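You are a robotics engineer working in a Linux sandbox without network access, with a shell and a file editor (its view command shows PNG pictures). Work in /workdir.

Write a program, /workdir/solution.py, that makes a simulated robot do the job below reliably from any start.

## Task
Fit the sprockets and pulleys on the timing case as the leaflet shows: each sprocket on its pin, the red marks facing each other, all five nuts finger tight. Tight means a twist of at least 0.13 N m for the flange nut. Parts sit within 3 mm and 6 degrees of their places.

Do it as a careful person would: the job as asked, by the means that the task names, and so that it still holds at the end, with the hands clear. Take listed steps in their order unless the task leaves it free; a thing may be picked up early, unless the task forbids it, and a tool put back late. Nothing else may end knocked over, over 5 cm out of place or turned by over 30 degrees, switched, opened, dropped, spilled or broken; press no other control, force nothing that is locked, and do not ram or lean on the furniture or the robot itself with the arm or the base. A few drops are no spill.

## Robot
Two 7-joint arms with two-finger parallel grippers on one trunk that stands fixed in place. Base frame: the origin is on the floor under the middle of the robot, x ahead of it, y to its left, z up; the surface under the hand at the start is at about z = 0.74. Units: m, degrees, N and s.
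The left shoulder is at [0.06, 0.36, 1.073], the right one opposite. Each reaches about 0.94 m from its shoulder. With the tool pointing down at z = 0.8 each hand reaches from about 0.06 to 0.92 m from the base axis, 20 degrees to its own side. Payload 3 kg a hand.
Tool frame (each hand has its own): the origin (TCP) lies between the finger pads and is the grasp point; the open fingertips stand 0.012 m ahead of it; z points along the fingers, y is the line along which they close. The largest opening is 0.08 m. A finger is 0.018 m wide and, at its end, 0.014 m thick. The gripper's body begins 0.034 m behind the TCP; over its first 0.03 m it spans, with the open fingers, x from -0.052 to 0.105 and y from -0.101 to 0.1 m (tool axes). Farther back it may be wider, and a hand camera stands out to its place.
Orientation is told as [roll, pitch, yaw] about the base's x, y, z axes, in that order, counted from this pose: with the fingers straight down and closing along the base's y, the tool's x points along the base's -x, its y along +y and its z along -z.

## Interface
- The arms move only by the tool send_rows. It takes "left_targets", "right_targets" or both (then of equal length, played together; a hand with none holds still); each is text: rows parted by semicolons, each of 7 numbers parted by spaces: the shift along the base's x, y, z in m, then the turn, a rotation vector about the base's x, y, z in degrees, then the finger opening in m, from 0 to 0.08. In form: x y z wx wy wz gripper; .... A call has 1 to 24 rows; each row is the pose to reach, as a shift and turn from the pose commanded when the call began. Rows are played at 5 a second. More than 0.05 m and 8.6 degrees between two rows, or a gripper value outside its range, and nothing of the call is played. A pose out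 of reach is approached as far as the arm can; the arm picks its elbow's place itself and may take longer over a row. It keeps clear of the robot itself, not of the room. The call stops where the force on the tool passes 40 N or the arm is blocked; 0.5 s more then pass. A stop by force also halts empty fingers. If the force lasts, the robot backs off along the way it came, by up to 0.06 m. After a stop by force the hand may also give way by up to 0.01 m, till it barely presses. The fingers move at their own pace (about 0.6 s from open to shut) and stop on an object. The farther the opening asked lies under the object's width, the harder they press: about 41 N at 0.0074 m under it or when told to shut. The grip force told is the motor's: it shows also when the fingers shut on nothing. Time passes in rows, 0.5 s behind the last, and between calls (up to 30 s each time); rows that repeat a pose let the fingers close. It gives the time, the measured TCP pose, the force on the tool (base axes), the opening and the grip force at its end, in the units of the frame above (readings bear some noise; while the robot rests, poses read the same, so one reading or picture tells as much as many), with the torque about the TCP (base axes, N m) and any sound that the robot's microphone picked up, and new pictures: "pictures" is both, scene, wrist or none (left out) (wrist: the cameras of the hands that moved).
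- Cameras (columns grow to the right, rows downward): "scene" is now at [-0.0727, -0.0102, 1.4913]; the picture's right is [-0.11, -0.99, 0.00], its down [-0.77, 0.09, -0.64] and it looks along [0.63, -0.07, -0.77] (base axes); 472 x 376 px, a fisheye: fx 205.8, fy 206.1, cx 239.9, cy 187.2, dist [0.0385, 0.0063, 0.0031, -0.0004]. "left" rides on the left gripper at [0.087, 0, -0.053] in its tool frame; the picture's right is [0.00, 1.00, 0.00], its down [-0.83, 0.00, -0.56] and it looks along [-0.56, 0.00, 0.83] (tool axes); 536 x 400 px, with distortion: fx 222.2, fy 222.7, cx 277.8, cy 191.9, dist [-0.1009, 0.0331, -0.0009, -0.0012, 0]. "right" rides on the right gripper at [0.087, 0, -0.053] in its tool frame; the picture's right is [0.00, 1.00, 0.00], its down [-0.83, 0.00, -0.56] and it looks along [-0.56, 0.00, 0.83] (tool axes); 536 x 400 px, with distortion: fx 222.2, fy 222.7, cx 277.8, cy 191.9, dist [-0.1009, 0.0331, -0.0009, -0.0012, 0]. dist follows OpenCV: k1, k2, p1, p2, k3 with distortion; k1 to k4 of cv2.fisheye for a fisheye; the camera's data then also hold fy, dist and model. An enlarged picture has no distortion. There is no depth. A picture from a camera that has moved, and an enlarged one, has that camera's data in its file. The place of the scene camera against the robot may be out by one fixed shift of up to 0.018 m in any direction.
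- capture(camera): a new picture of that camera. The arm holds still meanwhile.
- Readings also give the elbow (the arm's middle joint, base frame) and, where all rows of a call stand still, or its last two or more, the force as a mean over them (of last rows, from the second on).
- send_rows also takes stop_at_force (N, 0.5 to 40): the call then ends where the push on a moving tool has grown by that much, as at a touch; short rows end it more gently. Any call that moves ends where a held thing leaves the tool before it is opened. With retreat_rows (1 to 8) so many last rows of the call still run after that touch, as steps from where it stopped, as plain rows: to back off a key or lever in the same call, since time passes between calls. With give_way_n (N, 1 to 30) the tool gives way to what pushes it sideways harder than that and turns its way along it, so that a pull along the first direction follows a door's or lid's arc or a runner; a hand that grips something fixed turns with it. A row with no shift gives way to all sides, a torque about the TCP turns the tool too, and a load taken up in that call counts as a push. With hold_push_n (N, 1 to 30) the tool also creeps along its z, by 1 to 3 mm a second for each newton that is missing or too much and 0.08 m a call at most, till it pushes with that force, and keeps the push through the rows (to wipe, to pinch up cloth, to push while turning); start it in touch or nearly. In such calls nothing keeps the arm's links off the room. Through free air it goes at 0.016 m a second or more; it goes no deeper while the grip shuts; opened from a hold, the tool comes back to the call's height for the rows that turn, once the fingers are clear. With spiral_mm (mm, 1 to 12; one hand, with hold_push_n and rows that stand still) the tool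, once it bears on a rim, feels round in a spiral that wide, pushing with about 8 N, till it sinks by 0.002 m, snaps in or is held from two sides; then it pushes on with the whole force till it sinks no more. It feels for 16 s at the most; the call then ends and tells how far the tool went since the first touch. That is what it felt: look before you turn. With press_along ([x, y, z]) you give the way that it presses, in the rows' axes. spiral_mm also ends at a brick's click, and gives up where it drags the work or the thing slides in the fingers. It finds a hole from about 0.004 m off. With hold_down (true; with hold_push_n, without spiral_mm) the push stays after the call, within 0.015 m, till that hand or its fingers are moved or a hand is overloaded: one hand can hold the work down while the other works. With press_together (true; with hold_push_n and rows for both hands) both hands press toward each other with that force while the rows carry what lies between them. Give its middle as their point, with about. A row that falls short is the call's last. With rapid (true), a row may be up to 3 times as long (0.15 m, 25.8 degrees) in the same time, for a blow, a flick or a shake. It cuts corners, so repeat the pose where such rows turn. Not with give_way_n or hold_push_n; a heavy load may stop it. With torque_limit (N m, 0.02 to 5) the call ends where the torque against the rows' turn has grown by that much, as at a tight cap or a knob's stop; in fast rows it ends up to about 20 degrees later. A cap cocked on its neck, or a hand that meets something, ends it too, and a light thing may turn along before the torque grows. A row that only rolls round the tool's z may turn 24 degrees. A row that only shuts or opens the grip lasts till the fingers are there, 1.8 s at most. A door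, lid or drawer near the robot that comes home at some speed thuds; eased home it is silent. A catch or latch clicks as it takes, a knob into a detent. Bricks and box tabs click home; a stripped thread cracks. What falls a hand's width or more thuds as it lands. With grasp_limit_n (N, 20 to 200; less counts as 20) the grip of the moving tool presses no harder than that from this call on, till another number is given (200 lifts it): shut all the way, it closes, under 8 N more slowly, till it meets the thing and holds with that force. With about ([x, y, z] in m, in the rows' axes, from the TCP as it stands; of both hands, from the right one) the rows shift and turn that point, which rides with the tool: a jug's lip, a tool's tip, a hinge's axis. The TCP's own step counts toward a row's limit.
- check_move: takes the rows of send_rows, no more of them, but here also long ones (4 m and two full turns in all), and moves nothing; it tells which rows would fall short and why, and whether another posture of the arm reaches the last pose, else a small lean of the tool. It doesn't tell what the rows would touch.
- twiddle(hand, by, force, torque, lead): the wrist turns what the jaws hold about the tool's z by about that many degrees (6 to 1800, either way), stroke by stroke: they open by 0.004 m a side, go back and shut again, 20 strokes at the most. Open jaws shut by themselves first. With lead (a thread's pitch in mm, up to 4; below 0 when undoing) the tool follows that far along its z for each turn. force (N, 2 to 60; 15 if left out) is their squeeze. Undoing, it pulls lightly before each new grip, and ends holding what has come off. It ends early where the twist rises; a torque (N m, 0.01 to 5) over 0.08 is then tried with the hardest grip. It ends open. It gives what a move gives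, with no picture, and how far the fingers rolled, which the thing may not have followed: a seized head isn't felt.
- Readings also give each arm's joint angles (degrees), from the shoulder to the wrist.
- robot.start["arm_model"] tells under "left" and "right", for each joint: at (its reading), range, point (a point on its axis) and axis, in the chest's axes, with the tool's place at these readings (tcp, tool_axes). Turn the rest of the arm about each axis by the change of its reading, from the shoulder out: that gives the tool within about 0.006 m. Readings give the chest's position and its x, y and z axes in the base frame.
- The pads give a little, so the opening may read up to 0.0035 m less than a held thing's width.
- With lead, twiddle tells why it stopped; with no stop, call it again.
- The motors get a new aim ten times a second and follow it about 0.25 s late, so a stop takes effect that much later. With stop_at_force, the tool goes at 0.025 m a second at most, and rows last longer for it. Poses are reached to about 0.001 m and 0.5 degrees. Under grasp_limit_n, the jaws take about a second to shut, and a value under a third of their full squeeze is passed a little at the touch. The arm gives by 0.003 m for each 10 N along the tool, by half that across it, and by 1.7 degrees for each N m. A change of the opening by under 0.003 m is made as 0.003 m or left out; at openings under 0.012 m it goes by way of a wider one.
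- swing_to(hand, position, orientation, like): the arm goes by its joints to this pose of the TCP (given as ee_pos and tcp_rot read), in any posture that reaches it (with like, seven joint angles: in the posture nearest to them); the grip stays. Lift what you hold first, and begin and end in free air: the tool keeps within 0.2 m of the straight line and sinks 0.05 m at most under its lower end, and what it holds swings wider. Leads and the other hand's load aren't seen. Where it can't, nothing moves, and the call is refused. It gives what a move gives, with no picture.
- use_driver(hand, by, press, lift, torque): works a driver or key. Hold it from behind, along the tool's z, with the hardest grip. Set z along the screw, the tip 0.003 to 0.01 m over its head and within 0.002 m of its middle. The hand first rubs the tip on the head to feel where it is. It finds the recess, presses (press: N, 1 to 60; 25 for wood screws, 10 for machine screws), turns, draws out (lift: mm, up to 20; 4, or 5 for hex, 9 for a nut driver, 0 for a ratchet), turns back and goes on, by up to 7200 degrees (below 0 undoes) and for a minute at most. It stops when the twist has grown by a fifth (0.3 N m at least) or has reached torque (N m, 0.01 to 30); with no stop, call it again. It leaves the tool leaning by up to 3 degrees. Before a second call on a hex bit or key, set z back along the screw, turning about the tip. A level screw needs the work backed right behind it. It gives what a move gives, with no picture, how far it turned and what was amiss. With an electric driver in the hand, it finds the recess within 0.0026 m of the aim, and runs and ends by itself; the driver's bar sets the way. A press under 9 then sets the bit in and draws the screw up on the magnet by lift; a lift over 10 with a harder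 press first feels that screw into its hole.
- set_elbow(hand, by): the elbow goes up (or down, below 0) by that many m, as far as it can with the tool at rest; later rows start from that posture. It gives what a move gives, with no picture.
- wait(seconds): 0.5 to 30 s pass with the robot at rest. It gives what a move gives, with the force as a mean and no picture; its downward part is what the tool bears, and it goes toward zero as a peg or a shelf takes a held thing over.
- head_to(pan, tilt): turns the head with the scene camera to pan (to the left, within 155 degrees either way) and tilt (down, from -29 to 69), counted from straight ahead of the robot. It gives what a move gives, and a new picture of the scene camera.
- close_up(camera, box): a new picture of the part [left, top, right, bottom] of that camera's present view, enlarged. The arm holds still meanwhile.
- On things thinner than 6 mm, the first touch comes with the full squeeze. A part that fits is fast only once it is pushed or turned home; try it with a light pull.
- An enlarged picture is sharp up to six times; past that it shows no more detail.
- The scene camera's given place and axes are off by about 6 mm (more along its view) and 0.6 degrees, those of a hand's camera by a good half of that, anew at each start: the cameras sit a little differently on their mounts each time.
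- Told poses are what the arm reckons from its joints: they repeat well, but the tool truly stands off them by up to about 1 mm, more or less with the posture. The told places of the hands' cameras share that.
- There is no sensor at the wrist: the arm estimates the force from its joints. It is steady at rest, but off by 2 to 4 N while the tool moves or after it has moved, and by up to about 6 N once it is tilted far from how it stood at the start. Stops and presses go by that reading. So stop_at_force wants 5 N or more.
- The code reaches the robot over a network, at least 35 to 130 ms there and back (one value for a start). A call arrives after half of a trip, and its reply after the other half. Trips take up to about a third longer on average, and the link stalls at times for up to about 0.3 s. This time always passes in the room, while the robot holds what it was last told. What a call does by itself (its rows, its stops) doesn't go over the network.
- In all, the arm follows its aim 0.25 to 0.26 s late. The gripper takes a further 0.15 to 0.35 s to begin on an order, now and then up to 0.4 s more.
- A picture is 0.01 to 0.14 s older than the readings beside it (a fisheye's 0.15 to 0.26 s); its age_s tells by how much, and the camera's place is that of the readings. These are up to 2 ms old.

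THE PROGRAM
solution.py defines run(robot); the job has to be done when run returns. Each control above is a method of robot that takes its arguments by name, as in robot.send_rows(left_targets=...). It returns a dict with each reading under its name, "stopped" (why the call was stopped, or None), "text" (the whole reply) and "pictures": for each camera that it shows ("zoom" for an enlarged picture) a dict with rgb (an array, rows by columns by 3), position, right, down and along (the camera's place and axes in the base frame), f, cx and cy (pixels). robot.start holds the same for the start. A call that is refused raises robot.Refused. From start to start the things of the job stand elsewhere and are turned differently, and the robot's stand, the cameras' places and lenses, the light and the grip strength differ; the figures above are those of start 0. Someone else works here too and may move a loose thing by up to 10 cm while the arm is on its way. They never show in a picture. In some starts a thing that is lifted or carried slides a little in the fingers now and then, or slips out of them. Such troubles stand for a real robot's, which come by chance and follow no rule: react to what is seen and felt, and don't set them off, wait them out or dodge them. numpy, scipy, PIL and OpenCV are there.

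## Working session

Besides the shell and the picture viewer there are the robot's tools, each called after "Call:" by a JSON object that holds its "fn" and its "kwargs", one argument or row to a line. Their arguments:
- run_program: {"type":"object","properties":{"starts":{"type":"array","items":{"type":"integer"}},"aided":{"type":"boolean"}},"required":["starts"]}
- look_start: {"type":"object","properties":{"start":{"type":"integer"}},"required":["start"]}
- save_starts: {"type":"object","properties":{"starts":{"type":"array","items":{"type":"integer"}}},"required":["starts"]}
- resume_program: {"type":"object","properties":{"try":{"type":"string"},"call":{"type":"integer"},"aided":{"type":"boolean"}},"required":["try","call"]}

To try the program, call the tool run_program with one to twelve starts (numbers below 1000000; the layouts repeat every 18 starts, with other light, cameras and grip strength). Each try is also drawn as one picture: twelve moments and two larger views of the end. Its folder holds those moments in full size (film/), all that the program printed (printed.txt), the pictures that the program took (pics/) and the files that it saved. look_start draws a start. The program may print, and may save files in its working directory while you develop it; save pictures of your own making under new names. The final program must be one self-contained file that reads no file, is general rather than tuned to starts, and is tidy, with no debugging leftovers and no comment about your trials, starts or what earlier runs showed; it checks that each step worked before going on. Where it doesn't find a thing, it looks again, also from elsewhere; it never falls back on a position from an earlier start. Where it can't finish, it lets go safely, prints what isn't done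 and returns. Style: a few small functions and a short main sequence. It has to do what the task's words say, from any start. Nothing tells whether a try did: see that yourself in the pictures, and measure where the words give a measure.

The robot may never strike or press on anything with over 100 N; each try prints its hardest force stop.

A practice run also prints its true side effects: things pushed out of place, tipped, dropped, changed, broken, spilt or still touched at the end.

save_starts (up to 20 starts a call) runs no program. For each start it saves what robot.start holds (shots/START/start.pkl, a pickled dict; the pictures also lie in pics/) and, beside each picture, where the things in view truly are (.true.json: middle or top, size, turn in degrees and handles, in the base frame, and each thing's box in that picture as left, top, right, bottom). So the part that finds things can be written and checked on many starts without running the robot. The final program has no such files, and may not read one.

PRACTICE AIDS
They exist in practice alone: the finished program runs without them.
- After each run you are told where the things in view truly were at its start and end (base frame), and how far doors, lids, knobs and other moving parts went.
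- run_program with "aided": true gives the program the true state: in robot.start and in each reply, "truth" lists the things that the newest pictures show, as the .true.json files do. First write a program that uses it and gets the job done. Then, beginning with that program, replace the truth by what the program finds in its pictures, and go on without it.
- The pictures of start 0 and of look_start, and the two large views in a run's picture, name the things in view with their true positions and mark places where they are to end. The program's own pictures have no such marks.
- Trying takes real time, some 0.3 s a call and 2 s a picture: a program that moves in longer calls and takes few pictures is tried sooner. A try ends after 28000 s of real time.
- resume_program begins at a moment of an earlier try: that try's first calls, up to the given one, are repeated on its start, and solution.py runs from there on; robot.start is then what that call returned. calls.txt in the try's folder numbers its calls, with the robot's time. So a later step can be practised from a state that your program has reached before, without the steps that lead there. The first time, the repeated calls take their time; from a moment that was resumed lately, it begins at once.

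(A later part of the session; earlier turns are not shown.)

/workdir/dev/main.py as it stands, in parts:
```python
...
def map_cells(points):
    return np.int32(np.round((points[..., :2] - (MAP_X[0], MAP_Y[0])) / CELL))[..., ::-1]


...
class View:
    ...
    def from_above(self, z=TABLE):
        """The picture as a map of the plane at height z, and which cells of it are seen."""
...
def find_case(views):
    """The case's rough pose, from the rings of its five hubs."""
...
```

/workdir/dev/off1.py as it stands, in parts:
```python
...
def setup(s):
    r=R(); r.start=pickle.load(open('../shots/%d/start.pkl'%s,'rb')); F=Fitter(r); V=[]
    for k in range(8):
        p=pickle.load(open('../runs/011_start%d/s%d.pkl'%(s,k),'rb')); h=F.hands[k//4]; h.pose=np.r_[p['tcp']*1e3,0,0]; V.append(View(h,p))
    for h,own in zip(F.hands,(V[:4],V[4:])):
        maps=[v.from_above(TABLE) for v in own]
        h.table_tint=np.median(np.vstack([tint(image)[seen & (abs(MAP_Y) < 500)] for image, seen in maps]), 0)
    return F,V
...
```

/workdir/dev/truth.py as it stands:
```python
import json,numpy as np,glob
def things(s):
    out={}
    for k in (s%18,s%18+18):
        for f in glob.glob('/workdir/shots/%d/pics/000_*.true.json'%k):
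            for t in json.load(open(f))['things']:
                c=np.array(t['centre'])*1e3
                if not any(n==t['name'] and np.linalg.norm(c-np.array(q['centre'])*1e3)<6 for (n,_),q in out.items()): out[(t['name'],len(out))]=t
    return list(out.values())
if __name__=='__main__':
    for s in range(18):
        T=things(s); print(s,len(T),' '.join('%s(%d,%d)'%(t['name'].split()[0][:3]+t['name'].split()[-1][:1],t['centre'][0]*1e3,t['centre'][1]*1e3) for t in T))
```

```bash
cd /workdir; cat > solution.py <<'E'
import numpy as np
def nut(robot):
    r = robot.capture(camera='right'); t = r.get('truth'); t = t['things'] if isinstance(t, dict) else t
    return [q for q in t if q['name']=='flange nut' and abs(q['centre'][0]-.676)<.01 and abs(q['centre'][1]-.083)<.01]
def show(tag, r):
    print(tag, r['clock'], np.round(np.array(r['right_ee_pos'])*1e3,1), r['right_tcp_rot'][2], 'Tz', r['right_torque'][2], 'g', r['right_opening'], (r['stopped'] or '')[:60], [l for l in r['text'].split('\n') if l.startswith(('fingers', 'strokes','sound'))] or '', end=' ')
def run(robot):
    r = robot.twiddle(hand='right', by=1080, lead=1.5, torque=0.3, force=45); show('tw', r); print(nut(robot))
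    r = robot.send_rows(right_targets='0 0 0 0 0 0 0; 0 0 0 0 0 0 0'); show('shut', r); print(nut(robot)[0]['yaw'])
    for d in (-.5,-.5,-.5,-.5,1,1,.5,.5,.5,.5,1,2,4,8,8,-4,-4,-4,-4,-4,-2,-2,-2):
        r = robot.send_rows(right_targets=f'0 0 0 0 0 {d} 0; 0 0 0 0 0 {d} 0'); show('%4.1f'%d, r); print(nut(robot)[0]['yaw'])
E
```

```text
(no output)
```

Call:
{"fn": "resume_program", "kwargs": {
  "try": "016_start3",
  "call": 371,
  "aided": true
}}

```text
start 3: the program ran to its end; ended at 800 s after 50 calls; force stops 0; side effects: tg nut2 is still touched; picture: runs/018_start3/film.png
truly, at the start (base frame, m): drive pin middle [0.36, 0.149, 0.752], turned 44.0 degrees; cam sprocket middle [0.471, 0.382, 0.755], turned 91.0 degrees; sprocket washer middle [0.642, 0.523, 0.756], turned -96.0 degrees; drive pin middle [0.807, 0.42, 0.752], turned 94.0 degrees; cam sprocket middle [0.642, 0.353, 0.755], turned -90.0 degrees; sprocket washer middle [0.635, 0.467, 0.756], turned -96.0 degrees; crank sprocket middle [0.593, -0.225, 0.753], turned 157.0 degrees; belt guide middle [0.782, -0.233, 0.756], turned -84.0 degrees; idler pulley middle [0.7, -0.004, 0.753], turned -51.0 degrees; tensioner pulley middle [0.418, 0.07, 0.753], turned -148.0 degrees; flange nut middle [0.589, -0.109, 0.746], turned -22.0 degrees; flange nut middle [0.448, -0.097, 0.746], turned 149.0 degrees; flange nut middle [0.514, -0.292, 0.746], turned -103.0 degrees; flange nut middle [0.486, 0.023, 0.746], turned -17.0 degrees; flange nut middle [0.706, -0.168, 0.746], turned -67.0 degrees; pin rack middle [0.55, 0.495, 0.748], turned -90.0 degrees
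truly, at the end (base frame, m): cam sprocket middle [0.553, 0.213, 0.783], turned -2.0 degrees; sprocket washer middle [0.553, 0.213, 0.8], turned -126.0 degrees; cam sprocket middle [0.667, 0.213, 0.783], turned -178.0 degrees; sprocket washer middle [0.668, 0.213, 0.8], turned -156.0 degrees; crank sprocket middle [0.61, -0.012, 0.781], turned -91.0 degrees; belt guide middle [0.61, -0.013, 0.796], turned -65.0 degrees; idler pulley middle [0.676, 0.083, 0.781], turned -51.0 degrees; tensioner pulley middle [0.544, 0.096, 0.781], turned -158.0 degrees; flange nut middle [0.553, 0.213, 0.818], turned -101.0 degrees; flange nut middle [0.61, -0.012, 0.813], turned 111.0 degrees; flange nut middle [0.676, 0.083, 0.801], turned -60.0 degrees; flange nut middle [0.667, 0.213, 0.818], turned -100.0 degrees; flange nut middle [0.544, 0.096, 0.809], turned -110.0 degrees; timing leaflet middle [0.866, 0.151, 0.873], turned -89.0 degrees; guide rest middle [0.783, -0.233, 0.747], turned -84.0 degrees; pin rack middle [0.55, 0.495, 0.748], turned -90.0 degrees
tw 773.3 [675.8  83.2 808.9] 86.7 Tz -0.05 g 0.0265 the twist at the wrist rose to the torque asked for ['fingers rolled: 260.0', 'strokes: 4'] [{'name': 'flange nut', 'centre': [0.676, 0.083, 0.801], 'size': [0.022, 0.022, 0.013], 'yaw': -60.0, 'tilt': 0, 'foot_top_z': [0.794, 0.807]}]
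shut 774.8 [675.8  83.2 808.9] 87.0 Tz 0.18 g 0.0165   -60.0
-0.5 775.9 [675.8  83.2 808.9] 86.9 Tz 0.46 g 0.0165   -60.0
-0.5 777.0 [675.8  83.3 808.9] 86.3 Tz 0.48 g 0.0165   -60.0
-0.5 778.0 [675.8  83.2 808.9] 86.2 Tz 0.45 g 0.0165   -60.0
-0.5 779.3 [675.8  83.3 808.9] 85.5 Tz 0.48 g 0.0167   -60.0
 1.0 780.4 [675.8  83.3 808.9] 86.0 Tz 0.12 g 0.0167   -60.0
 1.0 781.5 [675.8  83.4 808.9] 87.2 Tz 0.19 g 0.0165   -60.0
 0.5 782.6 [675.8  83.4 808.9] 87.4 Tz 0.13 g 0.0165   -60.0
 0.5 783.7 [675.8  83.4 808.9] 87.8 Tz 0.09 g 0.0165   -60.0
 0.5 784.8 [675.8  83.4 808.9] 88.0 Tz 0.06 g 0.0165   -60.0
 0.5 785.9 [675.8  83.5 808.9] 88.6 Tz 0.01 g 0.0162   -60.0
 1.0 787.0 [675.8  83.5 808.9] 89.5 Tz -0.08 g 0.0162   -60.0
 2.0 788.0 [675.8  83.5 808.9] 91.4 Tz -0.26 g 0.0162   -59.0
 4.0 789.1 [675.7  83.5 808.9] 95.5 Tz -0.22 g 0.0162   -55.0
 8.0 790.2 [675.6  83.5 808.9] 103.6 Tz -0.12 g 0.0162   -47.0
 8.0 791.3 [675.6  83.5 809. ] 111.4 Tz -0.03 g 0.0162   -39.0
-4.0 792.4 [675.6  83.5 808.9] 107.8 Tz 0.01 g 0.0162   -43.0
-4.0 793.5 [675.7  83.5 808.9] 103.8 Tz -0.01 g 0.0162   -47.0
-4.0 794.6 [675.7  83.5 808.9] 99.7 Tz -0.08 g 0.0162   -51.0
-4.0 795.7 [675.7  83.5 808.9] 95.7 Tz 0.03 g 0.0162   -55.0
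-4.0 796.7 [675.8  83.5 808.9] 91.9 Tz 0.04 g 0.0162   -58.0
-2.0 797.8 [675.8  83.5 808.9] 90.0 Tz 0.07 g 0.0162   -60.0
-2.0 798.9 [675.8  83.7 808.9] 88.2 Tz 0.26 g 0.0162   -60.0
-2.0 800.0 [675.8  83.4 808.9] 86.6 Tz 0.46 g 0.0165   -60.0
```

```bash
cd /workdir/dev; time python3 off1.py 6 2 10 11 2>&1 | cut -c1-420; python3 - <<'E'
import pickle,cv2,numpy as np
from off1 import *
F,V=setup(6); F.bench.case=find_case(V)
ims=[]
for v in V:
    im,seen=v.from_above()
    c=map_cells(np.array([688,130.]))
    if seen[c[1],c[0]]:
        ims.append(cv2.resize(im[c[1]-50:c[1]+50,c[0]-50:c[0]+50][::-1,::-1],None,fx=4,fy=4,interpolation=cv2.INTER_CUBIC))
cv2.imwrite('../pics/t.png',np.hstack(ims)[...,::-1].clip(0,255).astype('u1'))
E
```

```text
6 [656.8  61.5 740.    1.    0. ] 15 [3.2 3.7 1.7 2.4 4.6 4.  3.6 5.3 6.2 6.4 7.4 5.3 1.3 3.6 1.5] tall [(array([ 838.1, -250. ], dtype=float32), array([1040.,  172.], dtype=float32)), (array([ 880., -665.], dtype=float32), array([1072.5, -512.5], dtype=float32))] t 2.6 10.1
    drive:l*t0,-90/-50 drive:r60/181 cam s:l20/-159 cam s:l-30/-29 sproc:l-60/-29 sproc:l0/-29 crank:r50/-39 belt :r60/21 tensi:r30/31 idler:r-20/21 flang:r0/31 flang:r30/41 flang:r-10/21 flang:r-30/31 flang:r-30/21 t 4.7
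2 [611.8 114.7 740.   -1.    0. ] 15 [1.8 2.1 1.6 3.  1.6 0.7 1.6 1.3 1.7 1.8 2.9 1.  2.3 1.9 1.6] tall [(array([ 771.5, -163.5], dtype=float32), array([978.6, 251. ], dtype=float32)), (array([ 832.5, -610. ], dtype=float32), array([1000., -470.], dtype=float32))] t 2.6 9.9
    drive:l0/-1 drive:l0/-181 cam s:l0/-181 cam s:l-20/-21 sproc:l-50/-21 sproc:l10/-21 crank:r120/29 belt :r0/19 tensi:r10/39 idler:r-10/29 flang:l-10/-21 flang:r30/39 flang:r*t-22,90/40 flang:r-30/39 flang:r-30/29 t 2.5
10 [661.8 159.7 740.   -1.    0. ] 15 [3.8 4.3 3.9 5.4 4.8 4.3 4.1 3.7 2.2 3.  2.7 3.  5.7 6.3 9.4] tall [(array([ 834.8, -128.8], dtype=float32), array([1036.6,  275.9], dtype=float32)), (array([ 877.5, -542.5], dtype=float32), array([1042.5, -412.5], dtype=float32))] t 2.5 9.9
    drive:l0/-1 drive:l10/-181 cam s:l0/-181 cam s:l-20/-21 sproc:l-40/-21 sproc:l10/-21 crank:r60/-31 belt :r10/29 tensi:r-10/39 idler:r40/29 flang:FAIL flang:r30/39 flang:r-30/29 flang:r30/39 flang:r30/29 t 2.7
11 [606.8 169.  740.    1.    0. ] 15 [ 8.7 14.9  2.4  7.4  2.5  8.3  8.1  2.  12.8  4.4  3.6  3.8  9.7  7.   6.8] tall [(array([ 783.8, -137.5], dtype=float32), array([983.8, 281.2], dtype=float32)), (array([ 831.2, -520. ], dtype=float32), array([ 991.2, -412.5], dtype=float32))] t 2.5 9.7
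    drive:l0/1 drive:l0/-179 cam s:l20/-159 cam s:l-20/-19 sproc:l-40/-19 sproc:l10/-19 crank:r30/-59 belt :r10/31 tensi:r40/41 idler:r10/31 flang:l-30/-19 flang:l-30/-19 flang:r30/31 flang:FAIL flang:r30/31 t 2.0
real	1m2.475s
user	1m1.733s
sys	0m1.233s
```

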